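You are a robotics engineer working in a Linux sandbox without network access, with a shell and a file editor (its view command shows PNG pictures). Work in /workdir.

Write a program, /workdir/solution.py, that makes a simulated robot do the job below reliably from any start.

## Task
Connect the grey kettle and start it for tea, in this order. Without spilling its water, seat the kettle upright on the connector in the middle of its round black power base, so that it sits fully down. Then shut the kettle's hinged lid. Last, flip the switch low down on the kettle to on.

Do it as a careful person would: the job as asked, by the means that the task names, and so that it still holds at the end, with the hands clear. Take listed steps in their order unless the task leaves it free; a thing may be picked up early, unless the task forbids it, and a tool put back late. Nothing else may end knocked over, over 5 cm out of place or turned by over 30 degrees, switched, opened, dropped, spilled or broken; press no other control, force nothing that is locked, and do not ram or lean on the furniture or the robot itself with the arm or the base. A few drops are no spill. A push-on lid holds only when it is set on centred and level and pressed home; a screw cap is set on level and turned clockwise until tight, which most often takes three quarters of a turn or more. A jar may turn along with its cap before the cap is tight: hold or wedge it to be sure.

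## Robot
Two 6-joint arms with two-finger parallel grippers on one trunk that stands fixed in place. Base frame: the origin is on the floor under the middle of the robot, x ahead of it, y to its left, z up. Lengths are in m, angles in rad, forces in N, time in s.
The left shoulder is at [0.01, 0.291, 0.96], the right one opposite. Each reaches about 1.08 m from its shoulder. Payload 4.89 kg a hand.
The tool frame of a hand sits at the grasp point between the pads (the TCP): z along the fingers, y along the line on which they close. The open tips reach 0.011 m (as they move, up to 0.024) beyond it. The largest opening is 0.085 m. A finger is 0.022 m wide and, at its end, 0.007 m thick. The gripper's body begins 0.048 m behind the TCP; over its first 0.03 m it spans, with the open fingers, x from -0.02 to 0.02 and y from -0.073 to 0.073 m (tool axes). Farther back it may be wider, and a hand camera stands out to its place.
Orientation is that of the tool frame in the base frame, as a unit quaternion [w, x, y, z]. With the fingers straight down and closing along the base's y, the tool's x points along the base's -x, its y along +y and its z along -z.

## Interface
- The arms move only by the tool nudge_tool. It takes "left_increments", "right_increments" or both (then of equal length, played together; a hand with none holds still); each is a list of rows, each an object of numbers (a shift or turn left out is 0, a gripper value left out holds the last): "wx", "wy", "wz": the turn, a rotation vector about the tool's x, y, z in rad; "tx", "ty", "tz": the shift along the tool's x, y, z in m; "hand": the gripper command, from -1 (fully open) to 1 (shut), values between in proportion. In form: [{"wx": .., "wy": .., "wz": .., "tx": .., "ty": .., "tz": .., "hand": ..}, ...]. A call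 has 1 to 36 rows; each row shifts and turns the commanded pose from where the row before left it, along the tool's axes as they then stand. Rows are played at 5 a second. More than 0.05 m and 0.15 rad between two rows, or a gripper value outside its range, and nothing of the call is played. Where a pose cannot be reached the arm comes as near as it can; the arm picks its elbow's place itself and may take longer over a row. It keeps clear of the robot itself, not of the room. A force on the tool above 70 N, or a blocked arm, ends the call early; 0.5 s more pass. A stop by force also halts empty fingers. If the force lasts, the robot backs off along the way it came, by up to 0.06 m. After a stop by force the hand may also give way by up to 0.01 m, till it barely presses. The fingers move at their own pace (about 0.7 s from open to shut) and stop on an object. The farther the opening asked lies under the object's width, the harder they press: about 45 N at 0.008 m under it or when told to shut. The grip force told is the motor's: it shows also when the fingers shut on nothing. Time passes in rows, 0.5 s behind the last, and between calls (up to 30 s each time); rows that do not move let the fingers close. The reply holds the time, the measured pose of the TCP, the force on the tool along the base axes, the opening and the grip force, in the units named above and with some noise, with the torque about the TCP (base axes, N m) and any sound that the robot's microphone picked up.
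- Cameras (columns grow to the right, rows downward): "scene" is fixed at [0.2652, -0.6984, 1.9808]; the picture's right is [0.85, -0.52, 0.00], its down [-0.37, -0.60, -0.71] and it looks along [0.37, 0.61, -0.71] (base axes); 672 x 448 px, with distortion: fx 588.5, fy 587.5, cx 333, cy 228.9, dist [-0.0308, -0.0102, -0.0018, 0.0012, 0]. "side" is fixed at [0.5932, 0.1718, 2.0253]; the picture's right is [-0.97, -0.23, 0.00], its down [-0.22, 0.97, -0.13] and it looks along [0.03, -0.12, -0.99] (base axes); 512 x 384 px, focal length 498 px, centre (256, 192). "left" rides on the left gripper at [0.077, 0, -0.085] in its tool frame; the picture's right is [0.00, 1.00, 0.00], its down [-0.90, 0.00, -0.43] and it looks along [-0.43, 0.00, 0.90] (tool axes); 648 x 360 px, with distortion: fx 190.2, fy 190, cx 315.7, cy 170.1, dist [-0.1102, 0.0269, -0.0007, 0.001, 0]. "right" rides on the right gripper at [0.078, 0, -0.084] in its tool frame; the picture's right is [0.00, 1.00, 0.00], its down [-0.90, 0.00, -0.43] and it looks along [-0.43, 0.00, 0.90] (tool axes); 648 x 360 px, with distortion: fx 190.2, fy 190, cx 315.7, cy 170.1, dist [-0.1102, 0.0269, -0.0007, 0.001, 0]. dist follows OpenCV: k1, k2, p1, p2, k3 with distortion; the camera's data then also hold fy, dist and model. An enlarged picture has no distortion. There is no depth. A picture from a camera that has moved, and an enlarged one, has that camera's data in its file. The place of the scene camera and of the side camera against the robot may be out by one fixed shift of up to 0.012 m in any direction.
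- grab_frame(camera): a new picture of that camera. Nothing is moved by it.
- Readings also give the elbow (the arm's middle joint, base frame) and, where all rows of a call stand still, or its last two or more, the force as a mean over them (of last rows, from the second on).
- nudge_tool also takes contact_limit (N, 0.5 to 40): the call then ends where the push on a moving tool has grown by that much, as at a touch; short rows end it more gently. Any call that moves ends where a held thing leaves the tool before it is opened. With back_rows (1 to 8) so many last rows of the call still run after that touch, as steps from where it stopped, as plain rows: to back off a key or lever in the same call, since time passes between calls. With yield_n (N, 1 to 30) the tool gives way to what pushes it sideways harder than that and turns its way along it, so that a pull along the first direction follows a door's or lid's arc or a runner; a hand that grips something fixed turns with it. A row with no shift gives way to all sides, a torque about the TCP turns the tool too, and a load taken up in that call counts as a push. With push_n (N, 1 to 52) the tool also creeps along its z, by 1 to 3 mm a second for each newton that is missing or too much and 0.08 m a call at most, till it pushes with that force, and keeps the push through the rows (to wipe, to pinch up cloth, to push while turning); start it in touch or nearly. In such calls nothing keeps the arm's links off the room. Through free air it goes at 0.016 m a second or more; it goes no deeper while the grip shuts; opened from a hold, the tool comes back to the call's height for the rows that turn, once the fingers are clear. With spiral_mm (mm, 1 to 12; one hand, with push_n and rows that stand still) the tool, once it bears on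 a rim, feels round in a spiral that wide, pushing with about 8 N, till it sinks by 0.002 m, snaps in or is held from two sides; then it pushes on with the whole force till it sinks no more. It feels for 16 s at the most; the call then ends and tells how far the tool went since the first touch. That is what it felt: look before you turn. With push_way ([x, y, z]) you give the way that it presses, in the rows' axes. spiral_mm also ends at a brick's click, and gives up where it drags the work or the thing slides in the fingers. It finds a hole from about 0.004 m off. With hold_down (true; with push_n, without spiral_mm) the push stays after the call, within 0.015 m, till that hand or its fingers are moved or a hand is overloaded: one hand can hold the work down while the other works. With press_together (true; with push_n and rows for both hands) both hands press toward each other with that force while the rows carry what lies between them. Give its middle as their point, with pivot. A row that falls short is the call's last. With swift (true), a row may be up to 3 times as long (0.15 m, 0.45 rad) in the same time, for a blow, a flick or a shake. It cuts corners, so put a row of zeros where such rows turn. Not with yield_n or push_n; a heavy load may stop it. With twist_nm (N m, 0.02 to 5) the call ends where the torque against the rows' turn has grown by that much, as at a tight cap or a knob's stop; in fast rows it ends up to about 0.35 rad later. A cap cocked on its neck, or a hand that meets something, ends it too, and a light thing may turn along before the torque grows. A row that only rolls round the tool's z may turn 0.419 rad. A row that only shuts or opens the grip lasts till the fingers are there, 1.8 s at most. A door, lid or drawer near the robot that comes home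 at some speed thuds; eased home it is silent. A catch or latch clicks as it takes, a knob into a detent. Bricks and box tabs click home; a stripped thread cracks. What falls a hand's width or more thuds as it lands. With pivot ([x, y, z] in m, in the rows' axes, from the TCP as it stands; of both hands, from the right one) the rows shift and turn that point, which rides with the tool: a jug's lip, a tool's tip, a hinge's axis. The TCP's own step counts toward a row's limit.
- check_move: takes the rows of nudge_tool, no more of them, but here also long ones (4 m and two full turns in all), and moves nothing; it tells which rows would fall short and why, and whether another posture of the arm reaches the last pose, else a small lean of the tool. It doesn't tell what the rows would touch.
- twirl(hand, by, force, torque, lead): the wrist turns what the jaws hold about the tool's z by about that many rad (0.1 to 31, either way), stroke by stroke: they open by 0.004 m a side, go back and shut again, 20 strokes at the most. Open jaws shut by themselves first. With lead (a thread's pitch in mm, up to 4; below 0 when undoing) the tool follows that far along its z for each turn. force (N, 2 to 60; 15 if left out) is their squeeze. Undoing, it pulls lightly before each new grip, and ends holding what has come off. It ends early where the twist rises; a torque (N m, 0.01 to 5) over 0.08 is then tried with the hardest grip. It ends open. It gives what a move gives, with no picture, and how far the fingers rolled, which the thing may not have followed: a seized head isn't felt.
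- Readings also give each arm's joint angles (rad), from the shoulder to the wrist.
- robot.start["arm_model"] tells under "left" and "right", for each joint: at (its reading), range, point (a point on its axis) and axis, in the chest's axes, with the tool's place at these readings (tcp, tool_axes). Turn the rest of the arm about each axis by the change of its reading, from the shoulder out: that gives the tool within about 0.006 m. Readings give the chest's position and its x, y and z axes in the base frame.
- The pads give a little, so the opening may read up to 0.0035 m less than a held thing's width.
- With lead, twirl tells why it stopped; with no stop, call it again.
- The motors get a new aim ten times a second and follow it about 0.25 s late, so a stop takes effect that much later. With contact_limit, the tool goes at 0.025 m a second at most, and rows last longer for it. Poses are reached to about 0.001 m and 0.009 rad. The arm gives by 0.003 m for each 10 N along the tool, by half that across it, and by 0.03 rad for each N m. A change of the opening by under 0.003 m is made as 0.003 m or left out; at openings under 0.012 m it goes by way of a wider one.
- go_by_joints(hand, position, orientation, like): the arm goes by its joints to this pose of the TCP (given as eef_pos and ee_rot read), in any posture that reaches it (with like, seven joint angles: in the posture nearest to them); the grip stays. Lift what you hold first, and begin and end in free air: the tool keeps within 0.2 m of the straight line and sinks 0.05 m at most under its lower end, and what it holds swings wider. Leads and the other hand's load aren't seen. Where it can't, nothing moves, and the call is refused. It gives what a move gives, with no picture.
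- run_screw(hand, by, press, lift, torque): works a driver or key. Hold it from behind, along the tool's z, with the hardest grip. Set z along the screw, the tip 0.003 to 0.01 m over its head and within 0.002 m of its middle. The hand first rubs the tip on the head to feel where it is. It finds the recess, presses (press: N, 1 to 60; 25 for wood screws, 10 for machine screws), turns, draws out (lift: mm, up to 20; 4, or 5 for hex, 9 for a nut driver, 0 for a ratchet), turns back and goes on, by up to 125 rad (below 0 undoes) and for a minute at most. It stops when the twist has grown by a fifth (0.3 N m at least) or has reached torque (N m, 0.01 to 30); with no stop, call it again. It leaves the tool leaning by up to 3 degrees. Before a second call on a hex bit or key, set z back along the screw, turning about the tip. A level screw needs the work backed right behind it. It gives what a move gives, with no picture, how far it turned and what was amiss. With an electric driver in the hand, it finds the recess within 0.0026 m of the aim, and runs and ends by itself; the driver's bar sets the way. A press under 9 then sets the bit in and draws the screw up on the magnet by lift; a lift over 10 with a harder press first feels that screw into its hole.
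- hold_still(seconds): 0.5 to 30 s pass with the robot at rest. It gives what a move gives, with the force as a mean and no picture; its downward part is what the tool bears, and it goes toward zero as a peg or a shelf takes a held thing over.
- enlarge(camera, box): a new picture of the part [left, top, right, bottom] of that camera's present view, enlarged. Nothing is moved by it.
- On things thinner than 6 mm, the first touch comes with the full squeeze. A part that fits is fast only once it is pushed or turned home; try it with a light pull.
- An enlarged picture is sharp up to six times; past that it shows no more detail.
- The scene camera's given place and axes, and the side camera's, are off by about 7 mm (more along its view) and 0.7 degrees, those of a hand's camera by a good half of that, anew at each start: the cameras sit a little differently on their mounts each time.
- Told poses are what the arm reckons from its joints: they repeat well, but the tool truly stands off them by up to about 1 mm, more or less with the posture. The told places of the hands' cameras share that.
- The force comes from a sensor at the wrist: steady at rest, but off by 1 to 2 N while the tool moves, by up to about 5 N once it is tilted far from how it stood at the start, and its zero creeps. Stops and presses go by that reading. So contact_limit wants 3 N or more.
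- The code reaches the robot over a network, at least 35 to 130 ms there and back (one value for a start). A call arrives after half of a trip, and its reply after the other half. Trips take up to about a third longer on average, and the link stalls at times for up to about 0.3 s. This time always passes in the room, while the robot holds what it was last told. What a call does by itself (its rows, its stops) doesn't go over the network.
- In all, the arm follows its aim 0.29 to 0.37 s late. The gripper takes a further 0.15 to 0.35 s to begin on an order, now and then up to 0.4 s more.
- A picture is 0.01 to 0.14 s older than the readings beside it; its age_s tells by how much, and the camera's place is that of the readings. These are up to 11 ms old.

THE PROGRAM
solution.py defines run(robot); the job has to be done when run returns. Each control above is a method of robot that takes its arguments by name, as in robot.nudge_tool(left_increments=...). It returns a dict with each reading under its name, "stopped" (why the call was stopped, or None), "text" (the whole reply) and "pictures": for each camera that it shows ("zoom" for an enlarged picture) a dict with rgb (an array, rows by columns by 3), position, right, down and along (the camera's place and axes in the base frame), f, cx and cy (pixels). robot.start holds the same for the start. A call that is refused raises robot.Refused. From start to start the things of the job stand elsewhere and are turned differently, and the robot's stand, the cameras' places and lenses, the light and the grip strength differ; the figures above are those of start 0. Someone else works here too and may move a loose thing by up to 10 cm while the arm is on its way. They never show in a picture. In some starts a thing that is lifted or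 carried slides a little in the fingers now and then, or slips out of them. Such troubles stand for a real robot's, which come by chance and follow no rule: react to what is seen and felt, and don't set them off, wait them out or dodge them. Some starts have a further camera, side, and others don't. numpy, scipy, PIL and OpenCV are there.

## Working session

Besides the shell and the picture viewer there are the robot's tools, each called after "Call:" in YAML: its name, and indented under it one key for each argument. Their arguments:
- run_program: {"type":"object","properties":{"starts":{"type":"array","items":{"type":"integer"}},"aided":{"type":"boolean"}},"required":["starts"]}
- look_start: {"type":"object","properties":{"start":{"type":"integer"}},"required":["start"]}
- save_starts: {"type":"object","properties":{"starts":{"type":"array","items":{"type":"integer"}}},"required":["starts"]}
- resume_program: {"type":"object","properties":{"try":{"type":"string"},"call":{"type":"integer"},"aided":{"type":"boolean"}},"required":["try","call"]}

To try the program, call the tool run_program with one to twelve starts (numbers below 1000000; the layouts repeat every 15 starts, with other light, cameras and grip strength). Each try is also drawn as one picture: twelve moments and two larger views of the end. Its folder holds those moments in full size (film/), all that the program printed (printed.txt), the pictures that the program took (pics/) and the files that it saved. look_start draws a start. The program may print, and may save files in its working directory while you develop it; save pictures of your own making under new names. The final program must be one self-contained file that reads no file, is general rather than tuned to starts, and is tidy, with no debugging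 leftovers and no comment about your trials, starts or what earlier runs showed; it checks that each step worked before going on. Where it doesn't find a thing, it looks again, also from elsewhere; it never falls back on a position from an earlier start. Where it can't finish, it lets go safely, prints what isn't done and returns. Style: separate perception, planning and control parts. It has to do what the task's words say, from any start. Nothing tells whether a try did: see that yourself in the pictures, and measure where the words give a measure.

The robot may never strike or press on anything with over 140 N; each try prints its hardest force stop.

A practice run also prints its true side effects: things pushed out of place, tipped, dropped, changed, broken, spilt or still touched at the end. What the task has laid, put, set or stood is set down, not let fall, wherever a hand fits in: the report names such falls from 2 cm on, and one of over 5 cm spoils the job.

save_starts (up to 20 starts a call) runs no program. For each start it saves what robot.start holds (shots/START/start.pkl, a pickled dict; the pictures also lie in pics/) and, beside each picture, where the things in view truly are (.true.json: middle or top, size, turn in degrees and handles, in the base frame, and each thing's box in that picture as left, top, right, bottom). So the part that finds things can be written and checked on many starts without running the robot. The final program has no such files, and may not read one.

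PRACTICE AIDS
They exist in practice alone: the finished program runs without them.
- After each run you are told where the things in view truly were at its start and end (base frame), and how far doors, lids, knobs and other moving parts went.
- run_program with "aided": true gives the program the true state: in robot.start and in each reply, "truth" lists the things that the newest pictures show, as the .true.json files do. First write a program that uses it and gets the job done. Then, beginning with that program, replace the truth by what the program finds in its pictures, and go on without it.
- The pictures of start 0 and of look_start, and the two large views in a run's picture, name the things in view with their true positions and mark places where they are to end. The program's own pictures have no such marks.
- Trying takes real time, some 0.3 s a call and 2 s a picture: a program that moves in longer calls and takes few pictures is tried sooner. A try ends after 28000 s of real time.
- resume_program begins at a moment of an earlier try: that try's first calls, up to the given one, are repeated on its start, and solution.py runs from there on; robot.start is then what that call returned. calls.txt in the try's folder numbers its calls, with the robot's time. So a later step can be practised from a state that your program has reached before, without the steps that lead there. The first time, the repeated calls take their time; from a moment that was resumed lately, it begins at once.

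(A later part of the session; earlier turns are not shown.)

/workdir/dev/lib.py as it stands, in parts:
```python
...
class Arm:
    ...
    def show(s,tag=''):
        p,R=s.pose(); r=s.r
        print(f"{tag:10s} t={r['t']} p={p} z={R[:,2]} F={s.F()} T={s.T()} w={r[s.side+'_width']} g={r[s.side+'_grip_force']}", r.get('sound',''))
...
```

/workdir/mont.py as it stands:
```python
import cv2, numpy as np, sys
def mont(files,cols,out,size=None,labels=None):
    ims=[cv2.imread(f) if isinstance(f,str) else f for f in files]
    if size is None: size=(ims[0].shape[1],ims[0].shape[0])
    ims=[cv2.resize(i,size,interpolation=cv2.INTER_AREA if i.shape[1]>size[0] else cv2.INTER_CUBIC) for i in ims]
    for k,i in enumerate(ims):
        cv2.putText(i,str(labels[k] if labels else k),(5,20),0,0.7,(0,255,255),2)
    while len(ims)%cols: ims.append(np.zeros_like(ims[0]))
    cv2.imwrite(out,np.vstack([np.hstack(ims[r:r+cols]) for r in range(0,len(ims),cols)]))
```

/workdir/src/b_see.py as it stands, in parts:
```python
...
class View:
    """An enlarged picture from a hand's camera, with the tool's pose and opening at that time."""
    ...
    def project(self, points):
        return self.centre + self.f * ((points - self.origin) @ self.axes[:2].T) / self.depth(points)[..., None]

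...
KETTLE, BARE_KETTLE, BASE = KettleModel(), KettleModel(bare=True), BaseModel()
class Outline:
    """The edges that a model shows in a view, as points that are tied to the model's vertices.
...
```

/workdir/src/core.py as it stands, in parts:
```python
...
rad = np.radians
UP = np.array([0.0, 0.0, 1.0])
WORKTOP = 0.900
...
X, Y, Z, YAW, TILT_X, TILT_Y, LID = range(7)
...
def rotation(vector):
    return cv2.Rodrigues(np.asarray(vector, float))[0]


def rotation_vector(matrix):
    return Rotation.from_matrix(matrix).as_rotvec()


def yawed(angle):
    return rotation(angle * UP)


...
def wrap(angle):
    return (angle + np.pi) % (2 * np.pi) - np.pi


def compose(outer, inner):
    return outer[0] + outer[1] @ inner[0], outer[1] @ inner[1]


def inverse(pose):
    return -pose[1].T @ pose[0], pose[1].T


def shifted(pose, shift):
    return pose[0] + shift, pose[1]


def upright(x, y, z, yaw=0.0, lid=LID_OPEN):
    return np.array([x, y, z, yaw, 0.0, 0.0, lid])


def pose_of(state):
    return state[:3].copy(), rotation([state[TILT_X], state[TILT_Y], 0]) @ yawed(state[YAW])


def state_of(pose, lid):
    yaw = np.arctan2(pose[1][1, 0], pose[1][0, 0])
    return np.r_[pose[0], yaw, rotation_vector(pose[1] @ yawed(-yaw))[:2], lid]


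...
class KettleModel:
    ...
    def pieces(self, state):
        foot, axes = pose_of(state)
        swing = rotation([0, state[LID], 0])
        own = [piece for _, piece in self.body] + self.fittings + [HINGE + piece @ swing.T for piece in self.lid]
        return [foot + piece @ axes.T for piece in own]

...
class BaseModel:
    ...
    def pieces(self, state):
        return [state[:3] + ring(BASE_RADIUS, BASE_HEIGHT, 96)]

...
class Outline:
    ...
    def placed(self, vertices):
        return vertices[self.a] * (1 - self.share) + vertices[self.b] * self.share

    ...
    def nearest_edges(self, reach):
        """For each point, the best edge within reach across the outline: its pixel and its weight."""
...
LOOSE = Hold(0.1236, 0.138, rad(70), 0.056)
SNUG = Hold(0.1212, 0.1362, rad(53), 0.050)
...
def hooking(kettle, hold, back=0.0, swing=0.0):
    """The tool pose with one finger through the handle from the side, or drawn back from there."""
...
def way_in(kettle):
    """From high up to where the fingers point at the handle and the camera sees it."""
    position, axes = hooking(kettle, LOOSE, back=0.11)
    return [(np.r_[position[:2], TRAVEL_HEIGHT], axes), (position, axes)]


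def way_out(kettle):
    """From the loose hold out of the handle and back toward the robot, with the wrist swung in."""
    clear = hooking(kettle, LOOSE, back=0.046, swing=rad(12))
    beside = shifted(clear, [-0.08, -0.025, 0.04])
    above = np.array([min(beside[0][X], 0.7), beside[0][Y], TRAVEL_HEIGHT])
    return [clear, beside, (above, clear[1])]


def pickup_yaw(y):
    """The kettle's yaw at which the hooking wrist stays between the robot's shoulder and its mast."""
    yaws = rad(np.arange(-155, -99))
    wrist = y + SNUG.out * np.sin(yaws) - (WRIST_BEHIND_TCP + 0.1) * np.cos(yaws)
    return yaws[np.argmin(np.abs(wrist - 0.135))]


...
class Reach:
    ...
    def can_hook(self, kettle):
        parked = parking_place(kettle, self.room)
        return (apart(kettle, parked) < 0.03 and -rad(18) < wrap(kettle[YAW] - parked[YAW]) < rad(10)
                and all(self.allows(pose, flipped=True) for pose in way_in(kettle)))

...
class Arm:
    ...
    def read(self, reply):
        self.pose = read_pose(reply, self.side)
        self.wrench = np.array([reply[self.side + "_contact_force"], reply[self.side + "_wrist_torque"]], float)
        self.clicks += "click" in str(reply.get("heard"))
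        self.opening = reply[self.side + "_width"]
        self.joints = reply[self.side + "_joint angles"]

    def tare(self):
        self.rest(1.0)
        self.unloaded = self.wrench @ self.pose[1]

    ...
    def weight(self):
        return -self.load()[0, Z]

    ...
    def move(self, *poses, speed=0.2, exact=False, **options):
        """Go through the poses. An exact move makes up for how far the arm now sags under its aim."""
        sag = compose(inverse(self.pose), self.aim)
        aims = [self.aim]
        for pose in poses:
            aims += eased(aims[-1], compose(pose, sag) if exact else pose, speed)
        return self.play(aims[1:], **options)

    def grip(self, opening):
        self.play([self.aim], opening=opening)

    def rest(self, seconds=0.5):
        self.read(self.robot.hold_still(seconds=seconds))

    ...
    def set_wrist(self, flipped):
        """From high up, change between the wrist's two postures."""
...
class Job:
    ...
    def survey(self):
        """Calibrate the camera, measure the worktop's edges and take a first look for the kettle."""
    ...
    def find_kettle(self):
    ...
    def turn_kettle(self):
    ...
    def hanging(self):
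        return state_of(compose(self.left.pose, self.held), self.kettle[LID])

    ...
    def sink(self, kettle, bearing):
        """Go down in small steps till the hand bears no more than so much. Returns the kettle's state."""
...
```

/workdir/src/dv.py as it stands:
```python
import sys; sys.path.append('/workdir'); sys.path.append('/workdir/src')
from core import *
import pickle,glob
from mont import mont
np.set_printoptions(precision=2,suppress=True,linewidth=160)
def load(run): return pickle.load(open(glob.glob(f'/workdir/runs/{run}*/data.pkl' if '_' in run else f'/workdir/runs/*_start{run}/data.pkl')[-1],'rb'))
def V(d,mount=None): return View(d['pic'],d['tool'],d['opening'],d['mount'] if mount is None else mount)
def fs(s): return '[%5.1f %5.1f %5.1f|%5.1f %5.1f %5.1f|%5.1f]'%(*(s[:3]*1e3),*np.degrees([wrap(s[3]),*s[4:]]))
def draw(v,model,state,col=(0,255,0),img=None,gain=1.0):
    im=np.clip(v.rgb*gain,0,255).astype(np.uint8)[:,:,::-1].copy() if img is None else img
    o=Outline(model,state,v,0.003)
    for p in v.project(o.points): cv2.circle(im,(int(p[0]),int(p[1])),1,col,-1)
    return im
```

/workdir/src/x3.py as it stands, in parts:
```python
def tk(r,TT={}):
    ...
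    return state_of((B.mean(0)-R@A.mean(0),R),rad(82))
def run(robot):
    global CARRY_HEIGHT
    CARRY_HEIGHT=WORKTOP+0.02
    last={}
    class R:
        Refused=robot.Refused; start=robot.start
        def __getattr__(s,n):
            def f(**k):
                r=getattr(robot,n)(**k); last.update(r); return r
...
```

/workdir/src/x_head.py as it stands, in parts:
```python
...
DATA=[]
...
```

View /workdir/view/show.png

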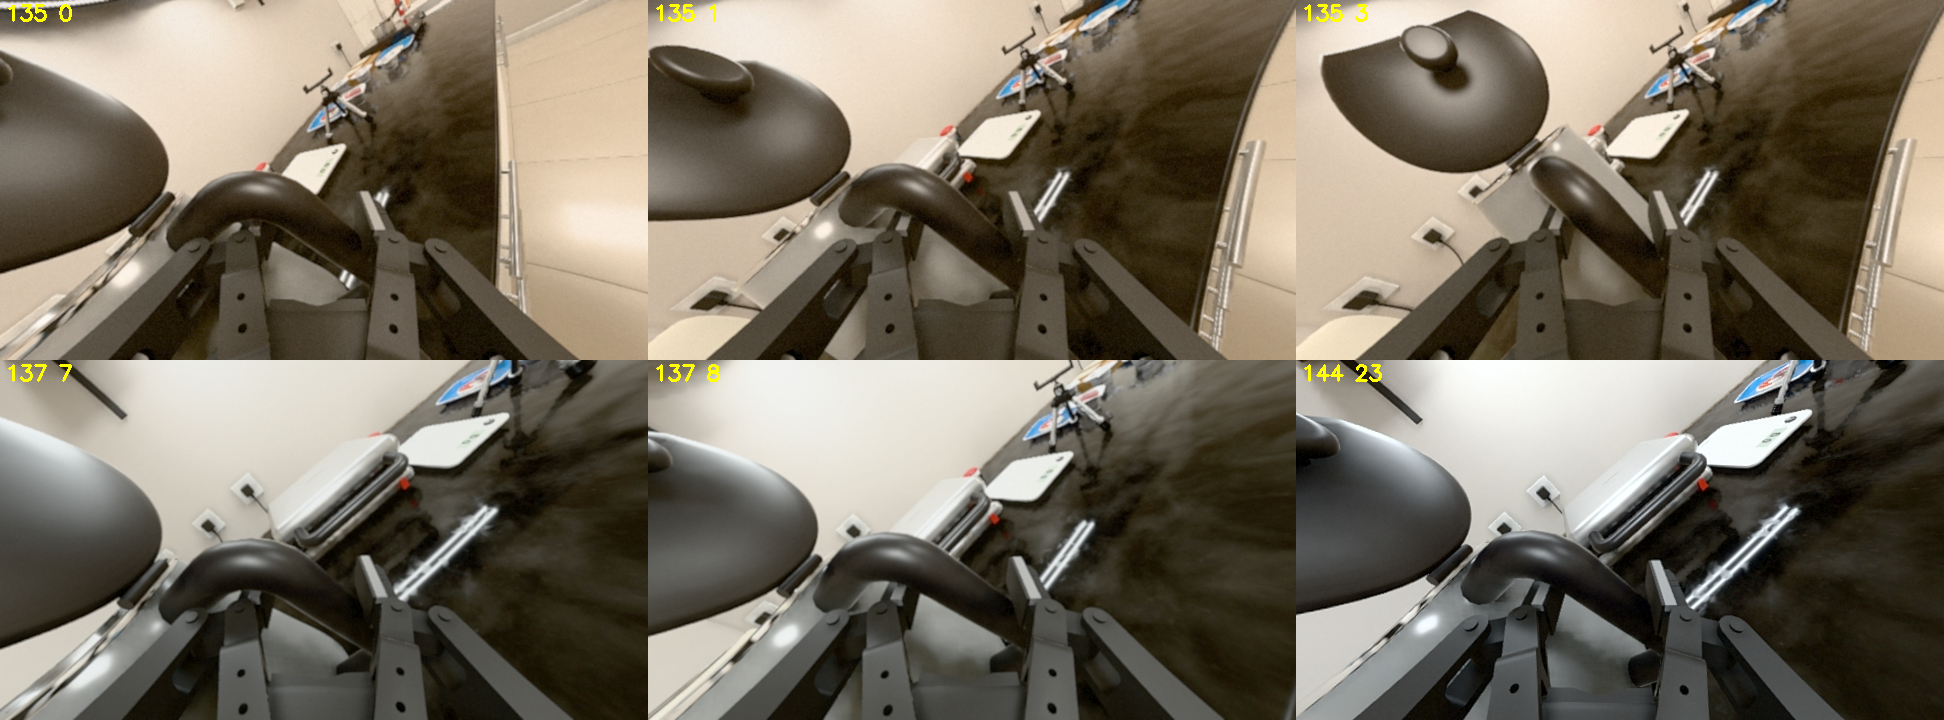

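```bash
cd /workdir/src && python - <<'EOF'
from dv import *
for r in ('024_start135','024_start142'):
    for d in load(r): print(r,'blind',fs(d['blind']),'true',fs(d['truth']),d['opening'],d['load'].round(2).tolist())
# slides expressed in the tool's frame: where the handle's points went
for r in ('024_start137','024_start143','024_start144','024_start146','024_start135'):
    D=load(r); prev=None
    for i,d in enumerate(D):
        rel=compose(inverse(pose_of(d['blind'])),pose_of(d['truth']))
        pts=np.array([[0.108,0,0.163],[0.126,0,0.118]])
        mv=(pts@rel[1].T+rel[0]-pts)*1e3; rv=np.degrees(rotation_vector(rel[1]))
        if prev is None or np.abs(rv-prev).max()>1.6: print(r,i,'rot(kettle axes)',rv.round(1),'bend moved',mv[0].round(1),'brace moved',mv[1].round(1),d['opening'])
        prev=rv
EOF
tail -12 /workdir/runs/024_start142/calls.txt | tr '\n' ';'; cat t_sway.py | head -40
```

```text
024_start135 blind [589.7 -39.1 920.5|-137.8   0.1  -0.3| 82.0] true [587.5 -41.0 919.4|-137.5  -0.1   0.8| 82.0] 0.0512 [[0.76, 0.76, -14.28], [-1.08, 0.96, -0.12]]
024_start135 blind [586.9  38.3 917.8|-125.2  -0.6   0.7| 82.0] true [598.6  14.6 911.9|-143.3   1.1   7.7| 82.0] 0.0518 [[1.11, 0.4, -13.61], [-0.89, 0.94, -0.1]]
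024_start135 blind [585.7 -41.6 917.4|-137.6  -1.0   0.6| 82.0] true [597.8 -71.1 910.7|-162.4   6.1   6.2| 82.0] 0.0509 [[-0.38, 1.72, -6.19], [-0.4, 0.25, 0.08]]
024_start135 blind [586.9  39.0 919.3|-125.1   0.0   0.5| 82.0] true [627.2 -46.1 907.5|-177.7   3.9   4.7| 82.0] 0.048 [[-1.28, 0.73, -0.32], [-0.35, 0.4, -0.05]]
024_start142 blind [477.1  23.8 909.0|-126.3  -3.4   2.2| 82.0] true [483.4  12.6 906.5|-131.9  -3.2   4.5| 82.0] 0.054 [[-0.37, -0.73, -3.5], [-0.62, 0.62, 0.01]]
024_start137 0 rot(kettle axes) [-0.7 -1.   0.9] bend moved [-0.6  2.2  0.4] brace moved [0.2 1.9 0.7] 0.0512
024_start137 8 rot(kettle axes) [-2.5 -6.7 -5.5] bend moved [-5.4  7.5  5. ] brace moved [-0.4  3.7  7.5] 0.0561
024_start143 0 rot(kettle axes) [-0.7 -1.2  1.2] bend moved [ 0.3  2.8 -0.5] brace moved [ 1.3  2.7 -0.1] 0.0513
024_start143 19 rot(kettle axes) [-0.7 -3.   0.6] bend moved [-2.1  3.5  1.6] brace moved [0.3 3.2 2.6] 0.0513
024_start144 0 rot(kettle axes) [-2.1 -4.5 -4.8] bend moved [-4.5  6.6  3.8] brace moved [-1.1  3.3  5.4] 0.0536
024_start144 13 rot(kettle axes) [-3.8 -3.3 -9.1] bend moved [-3.9 10.5  2.7] brace moved [-1.8  4.5  4. ] 0.0515
024_start146 0 rot(kettle axes) [-0.4 -1.   0.4] bend moved [-1.1  1.8  0.9] brace moved [-0.4  1.6  1.2] 0.0512
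024_start146 1 rot(kettle axes) [-2.1 -5.1 -5. ] bend moved [-4.3  6.7  4.3] brace moved [-0.6  3.4  6.1] 0.0541
024_start146 14 rot(kettle axes) [-2.6 -4.1 -8. ] bend moved [-3.5  8.5  3.5] brace moved [-0.6  3.8  5. ] 0.0525
024_start135 0 rot(kettle axes) [-0.6 -1.   0.3] bend moved [-0.1  2.2  0.8] brace moved [0.7 1.8 1.1] 0.0512
024_start135 1 rot(kettle axes) [ -6.3  -3.7 -18. ] bend moved [-0.6  9.4  1.4] brace moved [ 0.6 -1.4  3.2] 0.0518
024_start135 2 rot(kettle axes) [ -9.   -1.3 -24.7] bend moved [ 2.9 10.6 -3.2] brace moved [ 0.7 -3.8 -1.7] 0.0509
024_start135 3 rot(kettle axes) [ -5.6  -1.9 -52.4] bend moved [ 6.3 12.7 -4.7] brace moved [-1.3 -5.9 -3.2] 0.048
41 80.9 s nudge_tool;42 83.8 s nudge_tool;43 84.9 s hold_still;44 88.5 s nudge_tool;45 89.6 s hold_still;46 89.7 s grab_frame;47 92.3 s nudge_tool;48 94.8 s nudge_tool;49 96.2 s nudge_tool;50 97.5 s nudge_tool;51 104.0 s nudge_tool;52 107.0 s nudge_tool;from dv import *
import sys
def edges(o,image,pixels,reach):
    count = int(np.ceil(2 * max(2.0, reach * np.median(o.scale))))
    steps = np.arange(-count - 2, count + 3) / 2
    profile = sample(image, pixels[:, None] + steps[:, None] * o.normals[:, None])
    drop = profile[:, :-2] - profile[:, 2:]
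    drop = np.where(o.sign[:, None] == 0, np.abs(drop), o.sign[:, None] * drop)
    before, at, after, steps = drop[:, :-2], drop[:, 1:-1], drop[:, 2:], steps[2:-2]
    peaks = np.where((at > before) & (at >= after), at, 0)
    best = np.arange(len(pixels)), np.argmax(peaks * np.exp(-(2 * steps / count) ** 2), axis=1)
    offset = steps[best[1]] + peak_offset(before[best], at[best], after[best]) / 2
    return pixels + offset[:, None] * o.normals, np.clip((peaks[best] - 0.08) / 0.3, 0, 1)
PIV=np.array([0.105,0,0.16]); AX=np.array([-0.47,0,0.88])
def motion(v):
    R=rotation(v[0]*AX+[0,v[1],0]); return PIV+v[2:]-R@PIV,R
def sway(b,a,k,spread):
    o=Outline(KETTLE,k,b,0.002); P=b.project(o.points); old,w0=edges(o,b.sharp,P,0.004)
    K=pose_of(k); own=(o.points-K[0])@K[1]; v=np.zeros(5)
    def pred(v):
        p,R=compose(K,motion(v)); return old+b.project(p+own@R.T)-P
    for reach in(0.012,0.005,0.002):
        new,w=edges(o,a.sharp,pred(v),reach)
        f=lambda v:((pred(v)-new)*o.normals).sum(1)/o.scale
        v=least_squares(lambda v:np.r_[w*w0*f(v)/0.0005,v/spread],v,loss='cauchy',f_scale=500*reach,x_scale=0.01).x
    return motion(v),np.mean((np.abs(f(v))<0.0005)&(w*w0>0.1)),v
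if __name__=='__main__':
  spread=np.array([0.05,0.004,0.0005,0.002,0.0005]); E=[];E0=[]
  for r in sys.argv[1:]:
    D=load(r)
    for n,d in enumerate(D):
        if d['tag']=='hook' and d['expect'] is None: ref=d; b=V(d)
        if d['tag']=='check_hold':
            m,q,v=sway(b,V(d),ref['truth'],spread)
            h0=compose(inverse(ref['tool']),pose_of(ref['truth'])); h=compose(inverse(d['tool']),pose_of(d['truth'])); t=compose(inverse(h0),h)
            E.append((m[0]-t[0])*1e3); E0.append(-t[0]*1e3)
            if n<41 or abs(t[0][1])>0.004: print(r,n,'true',t[0]*1e3,np.degrees(rotation_vector(t[1])),'err',E[-1],'q%.2f'%q)
  print('blind',np.mean(E0,0),np.std(E0,0),'vision',np.mean(E,0),np.std(E,0),np.abs(E).max(0))
```

```bash
cd /workdir/src && cat > dz.py <<'EOF'
from dv import *
def zoomed(d,yaw=-24,pitch=-2,f=330,size=(648,420)):
    p=d['pic']; A=np.array([p['right'],p['down'],p['along']],float)
    R=(rotation([0,rad(yaw),0])@rotation([rad(pitch),0,0])).T   # rows: new axes in old camera coords
    u,v=np.meshgrid(np.arange(size[0])+0.5,np.arange(size[1])+0.5)
    r=np.stack([(u-size[0]/2)/f,(v-size[1]/2)/f,np.ones_like(u)],-1)@R
    K=np.array([[p['f'],0,p['cx']],[0,p.get('fy',p['f']),p['cy']],[0,0,1]])
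    px=cv2.projectPoints(r.reshape(-1,3),np.zeros(3),np.zeros(3),K,np.array(p.get('dist',[0]*5),float))[0].reshape(size[1],size[0],2).astype(np.float32)
    rgb=cv2.remap(p['rgb'],px[...,0]-0.5,px[...,1]-0.5,cv2.INTER_CUBIC,borderMode=cv2.BORDER_CONSTANT)
    B=R@A
    return View(dict(rgb=rgb,position=p['position'],right=B[0],down=B[1],along=B[2],f=f,cx=size[0]/2,cy=size[1]/2),d['tool'],d['opening'],d['mount'])
if __name__=='__main__':
    ims=[]
    for r,i in (('024_start135',0),('024_start135',1),('024_start137',7),('024_start137',8),('024_start144',23),('024_start146',23)):
        d=load(r)[i]; v=zoomed(d); k=d['truth'].copy(); k[LID]=rad(81.8)
        im=np.clip((v.rgb/255.)**0.7*255,0,255).astype(np.uint8)[:,:,::-1].copy()
        o=Outline(KETTLE,k,v,0.001)
        for p in v.project(o.points): cv2.circle(im,(int(p[0]),int(p[1])),1,(0,255,0),-1)
        ims.append(im)
    print({k:v for k,v in d['pic'].items() if k!='rgb'})
    mont(ims,3,'/workdir/view/show.png')
EOF
python dz.py
```

```text
{'position': array([ 0.34, -0.05,  1.12]), 'right': array([-0.5 , -0.63, -0.59]), 'down': array([-0.11,  0.73, -0.68]), 'along': array([ 0.86, -0.27, -0.43]), 'f': 190.2, 'cx': 315.7, 'cy': 170.1, 'fy': 190.0, 'dist': array([-0.11,  0.03, -0.  ,  0.  ,  0.  ]), 'model': 'radial', 'age_s': 0.103}
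```

View /workdir/view/show.png

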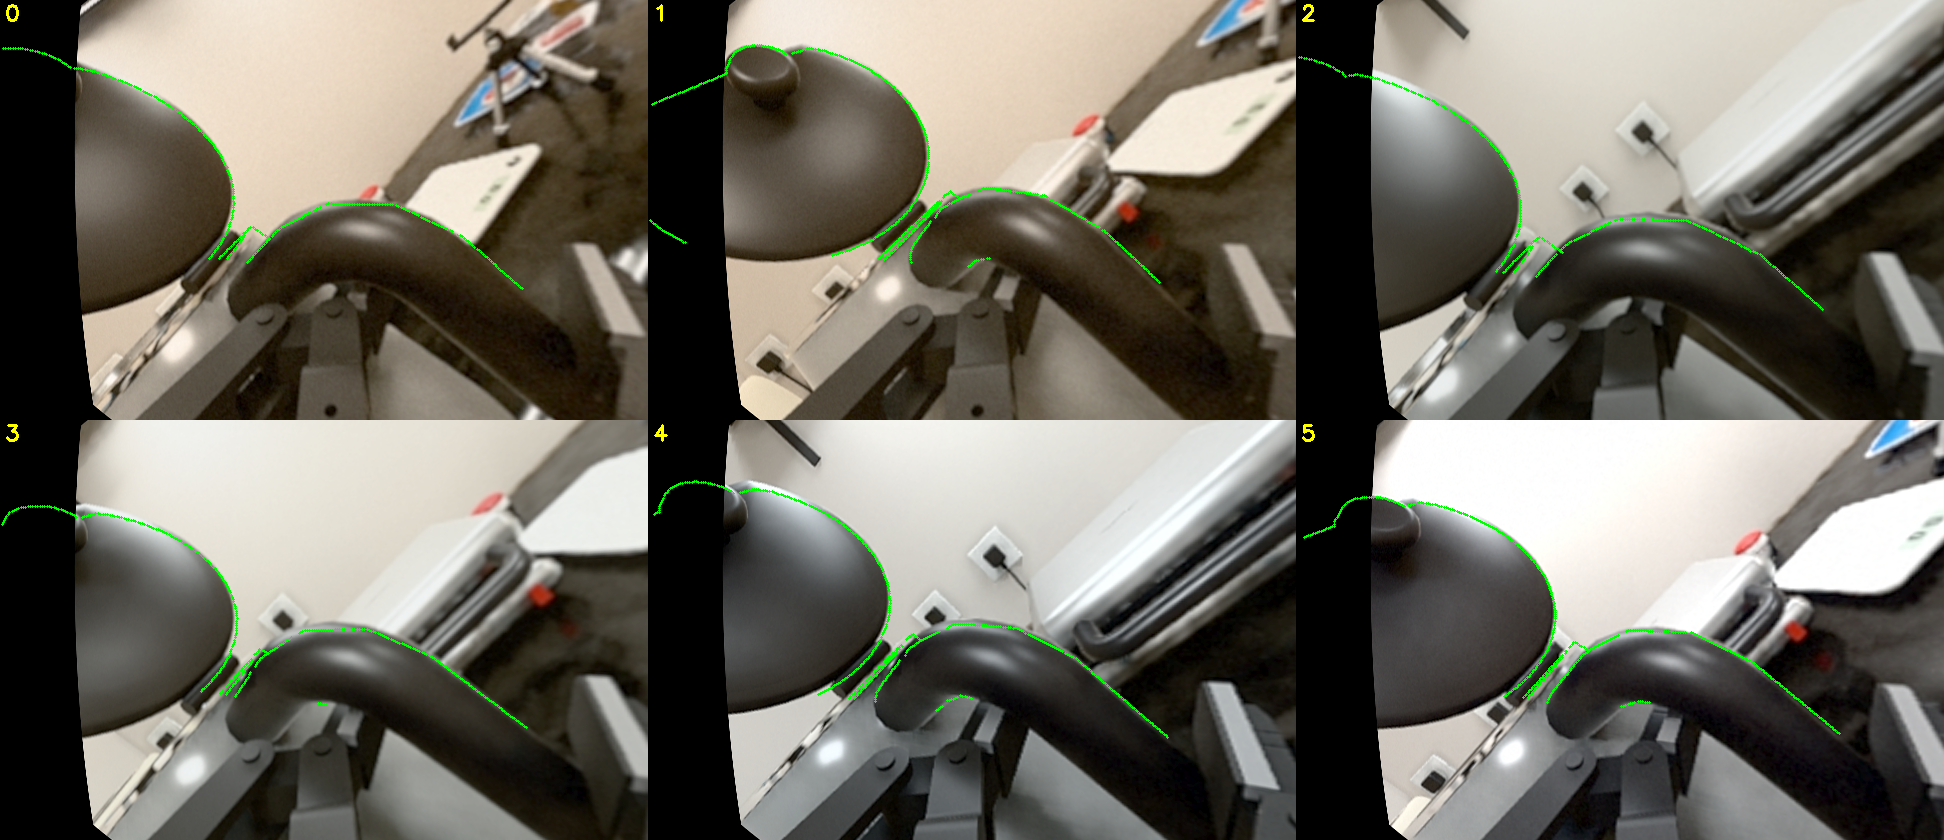

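```bash
cd /workdir/src && cat > t_hand.py <<'EOF'
from dz import *
import core
def finger_mask(self, opening):
    mask = np.zeros(self.grey.shape, np.uint8)
    def box(*spans): return list(itertools.product(*spans))
    knuckle=opening/2+0.030
    parts=[box((-0.03,0.018),(-knuckle,knuckle),(-0.026,))+box((-0.03,0.021),(-0.078,0.078),(-0.07,))]
    for side in (-1, 1):
        across = side * (opening / 2 + np.array([-0.002, 0.012]))
        parts.append(box((-0.013, 0.013), across, (-0.03, 0.026 - 0.12 * opening)))
    for part in parts:
        corners = self.tool[0] + np.array(part) @ self.tool[1].T
        cv2.fillConvexPoly(mask, cv2.convexHull(self.project(corners).astype(np.int32)), 1)
    return (mask > 0)|(cv2.dilate((self.grey==0).astype(np.uint8),np.ones((15,15)))>0)
View.finger_mask=finger_mask
BEND=np.array([0.108,0,0.163])
def slid(state,v):
    R=rotation(v[:3]); return state_of(compose(pose_of(state),(BEND+v[3:]-R@BEND,R)),state[LID])
def fit_hand(model,nominal,v0,view,reaches=(0.006,0.004,0.002,0.001),spread=np.array([.1,.1,.2,.003,.006,.003])):
    v=np.array(v0,float)
    def misses(v):
        vert=np.vstack(model.pieces(slid(nominal,v)))
        return ((view.project(o.placed(vert))-px)*o.normals).sum(1)/o.scale
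    for reach in reaches:
        o=Outline(model,slid(nominal,v),view,0.0015); px,w=o.nearest_edges(reach)
        v=least_squares(lambda v:np.r_[w*misses(v)/0.001,v/spread],v,loss='cauchy',f_scale=250*reach,x_scale=spread,max_nfev=10).x
    m=misses(v)
    return v,float(np.mean((np.abs(m)<0.0006)&(w>0.1))),o,m,w
if __name__=='__main__':
    ims=[];E=[]
    for r in ('024_start135','024_start137','024_start143','024_start144','024_start146','024_start142'):
        D=load(r); es=[]
        for i,d in enumerate(D):
            if len(D)>5 and i%3: continue
            view=zoomed(d); b=d['blind'].copy(); b[LID]=rad(81.8)
            res=max((fit_hand(KETTLE,b,np.r_[rad([0.35*y,p,y]),0,-y*0.0004,0],view) for y,p in ((0,0),(-5,-5),(-12,-4),(-22,-3))),key=lambda r:r[1])
            k=slid(b,res[0]); e=k-d['truth']; es.append(e)
            print(r[-3:],i,'slide',fs(d['truth']-b)[:38],'err',fs(e)[:38],'q%.2f'%res[1])
            if i==9 or (len(D)==4 and i<2):
                im=np.clip((view.rgb/255.)**0.7*255,0,255).astype(np.uint8)[:,:,::-1].copy(); im[view.fingers,0]=160
                for p,m,w in zip(view.project(res[2].placed(np.vstack(KETTLE.pieces(k)))),res[3],res[4]): cv2.circle(im,(int(p[0]),int(p[1])),1,(0,255,0) if abs(m)<0.0006 and w>0.1 else (0,0,255),-1)
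                ims.append(im)
    mont(ims,3,'/workdir/view/show.png')
EOF
python t_hand.py
```

```text
135 0 slide [ -2.1  -1.9  -1.1|  0.3  -0.2   1.2|  err [ -2.0   7.5   1.5|  2.0   1.6   0.1|  q0.60
135 1 slide [ 11.7 -23.6  -5.9|-18.1   1.7   7.0|  err [  9.8  -5.8   0.9| -1.6  -1.2  -1.6|  q0.61
135 2 slide [ 12.1 -29.5  -6.7|-24.8   7.1   5.5|  err [ -6.5   1.0   1.0| -0.8   0.3   1.4|  q0.57
135 3 slide [ 40.2 -85.1 -11.9|-52.5   3.9   4.2|  err [-24.7  75.2  11.2| 34.4   3.2   3.0|  q0.29
137 0 slide [ -2.5  -1.3  -1.4|  0.9  -0.5   1.1|  err [ -2.9   3.5   2.2|  0.8   1.1   0.3|  q0.69
137 3 slide [ -1.6  -1.5  -1.2|  1.1  -0.8   0.6|  err [ -1.1  -2.8   1.5| -0.2   0.2  -0.5|  q0.64
137 6 slide [ -1.6  -0.9  -1.2|  0.6  -0.5   0.9|  err [ -3.1   3.5   2.2|  1.0   1.2   0.5|  q0.69
137 9 slide [  6.2 -16.5  -6.1| -5.4  -5.6   4.0|  err [  7.5   4.5   3.0|  1.0   1.5  -1.9|  q0.69
137 12 slide [  2.5 -17.6  -6.9| -5.9  -4.6   5.5|  err [  8.2   3.8   3.1|  1.4   1.1  -2.4|  q0.72
137 15 slide [  5.2 -16.4  -6.1| -5.0  -5.3   4.3|  err [  8.4   4.6   2.9|  0.8   1.3  -2.1|  q0.73
137 18 slide [  1.8 -16.7  -6.0| -5.1  -4.4   5.2|  err [  9.7   3.1   2.9|  0.8   1.0  -2.4|  q0.71
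137 21 slide [  4.2 -15.7  -6.1| -4.8  -5.4   4.6|  err [  8.4   4.3   3.2|  0.6   1.4  -2.2|  q0.69
143 0 slide [ -3.8  -1.6  -2.8|  1.2  -0.4   1.4|  err [ -1.8   8.6   2.3|  2.9   2.1   0.9|  q0.61
143 3 slide [ -1.5  -2.7  -2.5|  1.1  -0.7   0.9|  err [ -0.8  -1.1   2.1| -1.1   0.2  -0.5|  q0.75
143 6 slide [ -1.0  -3.0  -2.7|  0.6  -0.5   0.8|  err [-13.6  -6.4  -1.0| -3.2  -1.4   2.8|  q0.56
143 9 slide [ -3.0  -2.7  -3.1|  1.0  -0.7   1.4|  err [ -0.9  -0.0   2.3| -0.6   0.4  -0.7|  q0.72
143 12 slide [ -1.6  -2.3  -2.7|  0.9  -0.4   1.0|  err [ -3.9   9.9   2.6|  2.4   2.3   0.8|  q0.59
143 15 slide [ -2.0  -1.5  -2.2|  1.4  -0.3   0.8|  err [ -4.6 -14.7  -1.4| -4.5  -3.3   1.0|  q0.70
143 18 slide [ -1.9  -2.1  -2.4|  0.6  -0.1   1.0|  err [ -0.4   7.7   2.1|  2.8   1.5  -0.0|  q0.56
143 21 slide [ -4.0  -4.8  -3.4|  0.7  -1.7   2.3|  err [ -6.2  -6.4   0.2| -2.3  -1.4   1.2|  q0.70
144 0 slide [  3.8 -12.2  -4.3| -4.9  -2.8   4.1|  err [  4.0   5.7   2.5|  1.9   1.5  -1.6|  q0.76
144 3 slide [  6.2  -9.9  -3.8| -4.2  -3.5   3.2|  err [  3.5   5.3   2.2|  1.2   1.5  -1.3|  q0.83
144 6 slide [  4.3 -11.7  -4.2| -4.8  -2.8   4.0|  err [  4.1   5.0   2.8|  1.7   1.5  -1.7|  q0.76
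144 9 slide [  5.5 -10.1  -4.2| -4.4  -3.6   3.6|  err [  4.9   6.0   2.5|  1.6   1.8  -1.8|  q0.78
144 12 slide [  5.0 -11.8  -4.3| -4.8  -2.9   3.8|  err [  1.5   4.7   2.6|  1.5   1.6  -1.1|  q0.76
144 15 slide [ 12.5 -10.0  -3.0| -8.8  -1.6   4.7|  err [ -0.1   0.9   1.6| -0.0   0.7  -0.8|  q0.76
144 18 slide [ 12.3 -13.4  -3.3| -9.0  -0.7   4.5|  err [ -5.2   5.9  -0.8|  4.5   0.1   1.2|  q0.68
144 21 slide [ 14.8 -10.0  -2.8| -9.2  -1.6   4.3|  err [ -1.1   3.0   1.8|  0.6   1.1  -0.6|  q0.73
146 0 slide [ -1.4  -1.0  -0.9|  0.4  -0.4   1.0|  err [-10.4 -17.8  -4.0| -5.6  -4.0   3.1|  q0.60
146 3 slide [  1.0 -13.3  -4.6| -5.0  -2.5   5.0|  err [ -2.8  -0.2   0.3| -0.4  -0.1   0.6|  q0.71
146 6 slide [ -0.7 -14.8  -4.6| -4.9  -1.8   5.1|  err [ -1.3   0.4  -0.3| -1.5   0.3   1.2|  q0.63
146 9 slide [  0.7 -13.5  -5.0| -4.6  -2.8   5.1|  err [ -2.9  -0.1   0.5| -0.8   0.1   0.6|  q0.69
146 12 slide [ -0.2 -15.0  -4.2| -5.4  -1.7   5.0|  err [ -1.5   0.7  -0.2| -0.8   0.4   1.2|  q0.62
146 15 slide [  5.4 -14.2  -3.8| -7.2  -1.3   5.0|  err [ -5.4   0.6   0.3| -0.7   0.3   1.2|  q0.76
146 18 slide [  3.0 -15.5  -3.3| -7.7  -0.2   4.9|  err [ -0.9   2.1   0.1| -0.3   0.7   0.7|  q0.62
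146 21 slide [  6.0 -15.2  -4.2| -7.5  -1.6   4.9|  err [ -5.3   1.1   0.7| -0.6   0.6   1.2|  q0.73
142 0 slide [  6.2 -11.2  -2.5| -5.7   0.2   2.3|  err [-11.3  -0.6  -0.9| -2.1  -0.3   2.7|  q0.69
```

View /workdir/view/show.png

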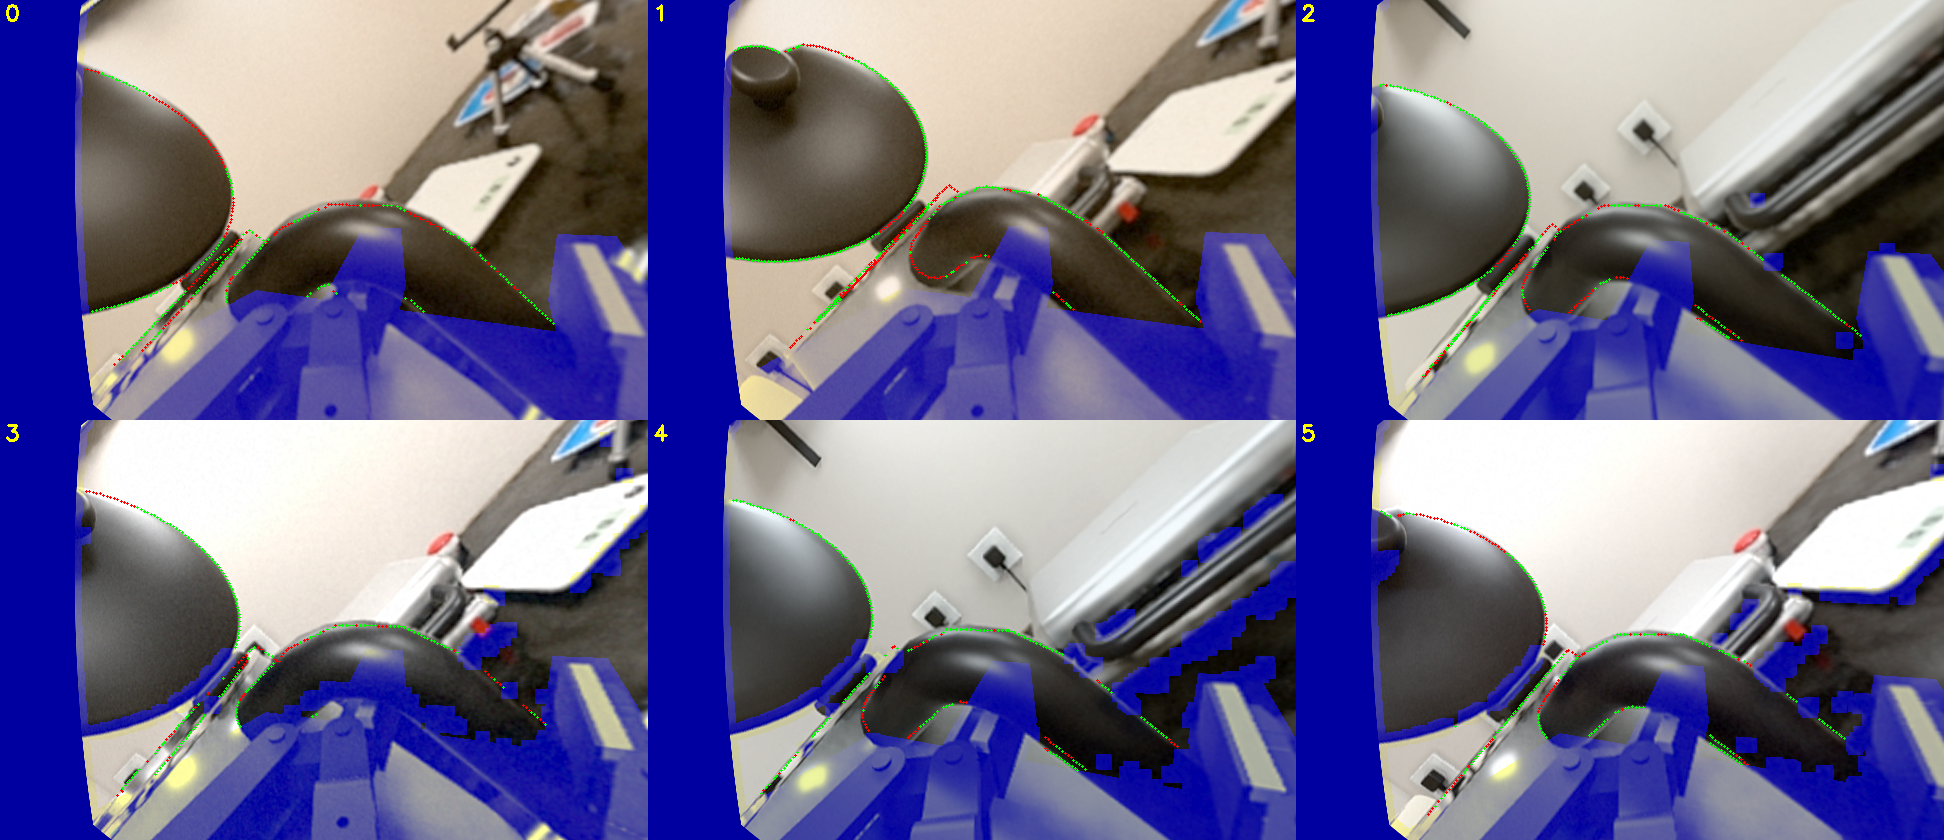

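```bash
cd /workdir && python - <<'EOF'
s=open('src/x3.py').read()
head=s[:s.index('def run(robot):')]
open('src/x_tk.py','w').write(head)
EOF
cat > src/x4.py <<'EOF'
def hook2(kettle,hold,var,back=0.0):
    d,a,sw=var
    x = np.array([np.cos(hold.roll), 0.0, np.sin(hold.roll)]); z = np.array([0.0, 1.0, 0.0])
    axes = yawed(rad(sw)) @ rotation([-rad(a), 0, 0]) @ np.c_[x, np.cross(z, x), z]
    return compose(pose_of(kettle), (np.array([hold.out, 0.0, hold.height]) + (d - back) * axes[:, 2], axes))
VARS=[(0.012,6,0),(0.012,6,-7),(0.012,12,-3),(0.018,6,-3)]
def run(robot):
    H=WORKTOP+0.022
    last={}
    class R:
        Refused=robot.Refused; start=robot.start
        def __getattr__(s,n):
            def f(**k):
                r=getattr(robot,n)(**k); last.update(r); return r
            return f
    rb=R(); job=Job(rb); arm=job.left; log=open('log.txt','w')
    job.survey()
    for _ in range(3):
        if job.kettle is None: job.kettle=job.find_kettle()
        if job.reach.can_hook(job.kettle): break
        job.turn_kettle()
    k=job.kettle.copy(); k0=k.copy()
    arm.set_wrist(flipped=True); arm.grip(LOOSE.opening); arm.move(*way_in(k),speed=0.15); arm.move(hooking(k,LOOSE,back=0.045))
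    def true():
        r=rb.grab_frame(camera='left'); return tk(r),r['pictures']['left']
    def rel(k,h):
        r=compose(inverse(pose_of(h)),pose_of(k)); b=np.array([0.108,0,0.163])
        return 'rot %s bend %s foot %s'%(np.degrees(rotation_vector(r[1])).round(1),((r[1]@b+r[0]-b)*1e3).round(0),(r[0]*1e3).round(0))
    order=np.roll(np.arange(len(VARS)),int(robot.start['left_eef_pos'][0]*1e4)%len(VARS))
    for n in list(order)*2:
        var=VARS[n]; k=true()[0]; k=upright(k[X],k[Y],WORKTOP,k[YAW])
        if abs(wrap(k[YAW]-k0[YAW]))>rad(35): break
        ok=arm.move(hook2(k,LOOSE,var),exact=True,speed=0.02,touch=8); arm.tare()
        print('VAR',var,ok,fs(true()[0]-k),file=log)
        arm.move(hook2(k,SNUG,var),speed=0.03,opening=SNUG.opening)
        job.kettle=k; job.held=compose(inverse(arm.pose),pose_of(k))
        kk,pic=true(); DATA.append(dict(pic=pic,tool=arm.pose,opening=arm.opening,mount=job.eye.mount,truth=kk,blind=k,var=var,i=-1))
        arm.move(shifted(arm.aim,0.028*UP),speed=0.03)
        for i in range(5):
            y=np.clip(k0[Y],0.0,0.12)+(0.04 if i%2 else -0.04)*(i<4)
            st=upright(k0[X],y,H,pickup_yaw(y))
            ok=arm.move(compose(pose_of(st),inverse(job.held)),exact=True,speed=0.05,touch=20); stop=last['stopped']
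            arm.rest(); g=last['left_grip_force']; kk,pic=true(); h=job.hanging()
            DATA.append(dict(pic=pic,tool=arm.pose,opening=arm.opening,mount=job.eye.mount,truth=kk,blind=h,load=arm.load(),var=var,i=i))
            print('  %.0f'%last['t'],rel(kk,h),'open',arm.opening,'grip',g,'w%.1f'%arm.weight(),'T%.2f'%np.linalg.norm(arm.load()[1]),(stop or '')[:70],file=log,flush=True)
            if arm.weight()<6: break
        job.held=compose(inverse(arm.pose),pose_of(kk))
        arm.move(compose(pose_of(upright(kk[X],kk[Y],max(kk[Z],WORKTOP+0.008),kk[YAW])),inverse(job.held)),exact=True,speed=0.02)
        job.sink(job.hanging(),4); k=true()[0]; k=upright(k[X],k[Y],WORKTOP,k[YAW])
        arm.move(hook2(k,LOOSE,var),exact=True,speed=0.02,opening=LOOSE.opening); arm.unloaded=None
        pickle.dump(DATA,open('data.pkl','wb'))
    k=true()[0]; arm.move(*way_out(upright(k[X],k[Y],WORKTOP,k[YAW])),speed=0.05)
EOF
cat src/core.py src/x_head.py src/x_tk.py src/x4.py > solution.py
```

```text
(no output)
```

Call:
run_program:
  starts: [135,142,144,146]
  aided: true

```text
start 135: the program ran to its end; ended at 458 s after 301 calls; force stops 0; side effects: none; picture: runs/025_start135/film.png
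truly, at the start (base frame, m): kettle middle [0.604, -0.012, 0.998], turned 163.0 degrees; kettle base middle [0.974, 0.189, 0.911], turned 50.0 degrees; kettle lid middle [0.583, -0.006, 1.156], turned to 82.0 degrees (shut 0.0, open 82.0); kettle switch middle [0.609, 0.087, 0.922], turned to 0.0 degrees (shut 0.0, open 14.0)
truly, at the end (base frame, m): kettle middle [0.58, -0.04, 0.998], turned -127.0 degrees; kettle base middle [0.974, 0.189, 0.911], turned 50.0 degrees; kettle lid middle [0.568, -0.058, 1.156], turned to 81.8 degrees (shut 0.0, open 82.0); kettle switch middle [0.488, -0.002, 0.922], turned to 0.0 degrees (shut 0.0, open 14.0)
truly, parts that move: kettle lid turns from 0 (shut) to 82 (open) degrees: 82 at the start, 81.3 to 82 on the way, 81.8 at the end; kettle switch turns from 0 (shut) to 14 (open) degrees: 0 at the start, 0 to 0 on the way, 0 at the end; sandwich press switch turns from -7 (shut) to 7 (open) degrees: -7 at the start, -7 to -7 on the way, -7 at the end; sandwich press lid turns from 0 (shut) to 100 (open) degrees: -0 at the start, -0 to -0 on the way, -0 at the end; top drawer slides from 0 (shut) to 475 (open) mm: 0 at the start, 0 to 0 on the way, 0 at the end; kitchen scale tare button slides from 0 (shut) to 2 (open) mm: -0 at the start, -0 to -0 on the way, -0 at the end; lock screw turns from 0 (shut) to 180 (open) degrees: 0 at the start, 0 to 0 on the way, 0 at the end; tripod leg turns from 0 (shut) to 26 (open) degrees: -0 at the start, -0 to -0 on the way, -0 at the end

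start 142: the program ran to its end; ended at 501 s after 322 calls; force stops 0; side effects: none; picture: runs/025_start142/film.png
truly, at the start (base frame, m): kettle middle [0.475, 0.04, 0.998], turned -86.0 degrees; kettle base middle [0.95, 0.255, 0.911], turned 96.0 degrees; kettle lid middle [0.477, 0.018, 1.156], turned to 82.0 degrees (shut 0.0, open 82.0); kettle switch middle [0.38, 0.009, 0.922], turned to 0.0 degrees (shut 0.0, open 14.0)
truly, at the end (base frame, m): kettle middle [0.475, 0.034, 0.998], turned -114.0 degrees; kettle base middle [0.95, 0.255, 0.911], turned 96.0 degrees; kettle lid middle [0.467, 0.014, 1.156], turned to 81.8 degrees (shut 0.0, open 82.0); kettle switch middle [0.377, 0.05, 0.922], turned to 0.0 degrees (shut 0.0, open 14.0)
truly, parts that move: kettle lid turns from 0 (shut) to 82 (open) degrees: 82 at the start, 81.7 to 82 on the way, 81.8 at the end; kettle switch turns from 0 (shut) to 14 (open) degrees: 0 at the start, 0 to 0 on the way, 0 at the end; toaster lever slides from 0 (shut) to 76 (open) mm: -0 at the start, -0 to -0 on the way, -0 at the end; sandwich press switch turns from -7 (shut) to 7 (open) degrees: -7 at the start, -7 to -7 on the way, -7 at the end; sandwich press lid turns from 0 (shut) to 100 (open) degrees: -0 at the start, -0 to -0 on the way, -0 at the end; kitchen scale tare button slides from 0 (shut) to 2 (open) mm: -0 at the start, -0 to -0 on the way, -0 at the end; top drawer slides from 0 (shut) to 475 (open) mm: 0 at the start, 0 to 0 on the way, 0 at the end

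start 144: the program ran to its end; ended at 488 s after 314 calls; force stops 0; side effects: none; picture: runs/025_start144/film.png
truly, at the start (base frame, m): kettle middle [0.577, 0.149, 0.998], turned 96.0 degrees; kettle base middle [0.84, 0.261, 0.911], turned 4.0 degrees; kettle lid middle [0.574, 0.171, 1.156], turned to 82.0 degrees (shut 0.0, open 82.0); kettle switch middle [0.671, 0.184, 0.922], turned to 0.0 degrees (shut 0.0, open 14.0)
truly, at the end (base frame, m): kettle middle [0.503, 0.078, 0.998], turned -108.0 degrees; kettle base middle [0.84, 0.261, 0.911], turned 4.0 degrees; kettle lid middle [0.497, 0.057, 1.156], turned to 81.8 degrees (shut 0.0, open 82.0); kettle switch middle [0.404, 0.084, 0.922], turned to 0.0 degrees (shut 0.0, open 14.0)
truly, parts that move: kettle lid turns from 0 (shut) to 82 (open) degrees: 82 at the start, 81.8 to 82 on the way, 81.8 at the end; kettle switch turns from 0 (shut) to 14 (open) degrees: 0 at the start, 0 to 0 on the way, 0 at the end; toaster lever slides from 0 (shut) to 76 (open) mm: -0 at the start, -0 to -0 on the way, -0 at the end; toaster browning dial turns from 0 (shut) to 250 (open) degrees: 100 at the start, 100 to 100 on the way, 100 at the end; toaster cancel button slides from 0 (shut) to 2 (open) mm: -0 at the start, -0 to -0 on the way, -0 at the end; sandwich press lid turns from 0 (shut) to 100 (open) degrees: -0 at the start, -0 to -0 on the way, -0 at the end; sandwich press switch turns from -7 (shut) to 7 (open) degrees: -7 at the start, -7 to -7 on the way, -7 at the end; top drawer slides from 0 (shut) to 475 (open) mm: 0 at the start, 0 to 0 on the way, 0 at the end

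start 146: the program ran to its end; ended at 442 s after 298 calls; force stops 0; side effects: none; picture: runs/025_start146/film.png
truly, at the start (base frame, m): kettle middle [0.484, 0.008, 0.998], turned 179.0 degrees; kettle base middle [0.74, 0.217, 0.911], turned -94.0 degrees; kettle lid middle [0.462, 0.007, 1.156], turned to 82.0 degrees (shut 0.0, open 82.0); kettle switch middle [0.462, 0.105, 0.922], turned to 0.0 degrees (shut 0.0, open 14.0)
truly, at the end (base frame, m): kettle middle [0.483, -0.034, 0.998], turned -131.0 degrees; kettle base middle [0.74, 0.217, 0.911], turned -94.0 degrees; kettle lid middle [0.469, -0.051, 1.156], turned to 81.8 degrees (shut 0.0, open 82.0); kettle switch middle [0.394, 0.011, 0.922], turned to 0.0 degrees (shut 0.0, open 14.0)
truly, parts that move: kettle lid turns from 0 (shut) to 82 (open) degrees: 82 at the start, 81.7 to 82 on the way, 81.8 at the end; kettle switch turns from 0 (shut) to 14 (open) degrees: 0 at the start, 0 to 0 on the way, 0 at the end; toaster lever slides from 0 (shut) to 76 (open) mm: -0 at the start, -0 to -0 on the way, -0 at the end; sandwich press switch turns from -7 (shut) to 7 (open) degrees: -7 at the start, -7 to -7 on the way, -7 at the end; sandwich press lid turns from 0 (shut) to 100 (open) degrees: -0 at the start, -0 to -0 on the way, -0 at the end; top drawer slides from 0 (shut) to 475 (open) mm: 0 at the start, 0 to 0 on the way, 0 at the end; tripod leg turns from 0 (shut) to 26 (open) degrees: -0 at the start, -0 to -0 on the way, -0 at the end; tripod leg turns from 0 (shut) to 26 (open) degrees: -0 at the start, -0 to -0 on the way, -0 at the end
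```

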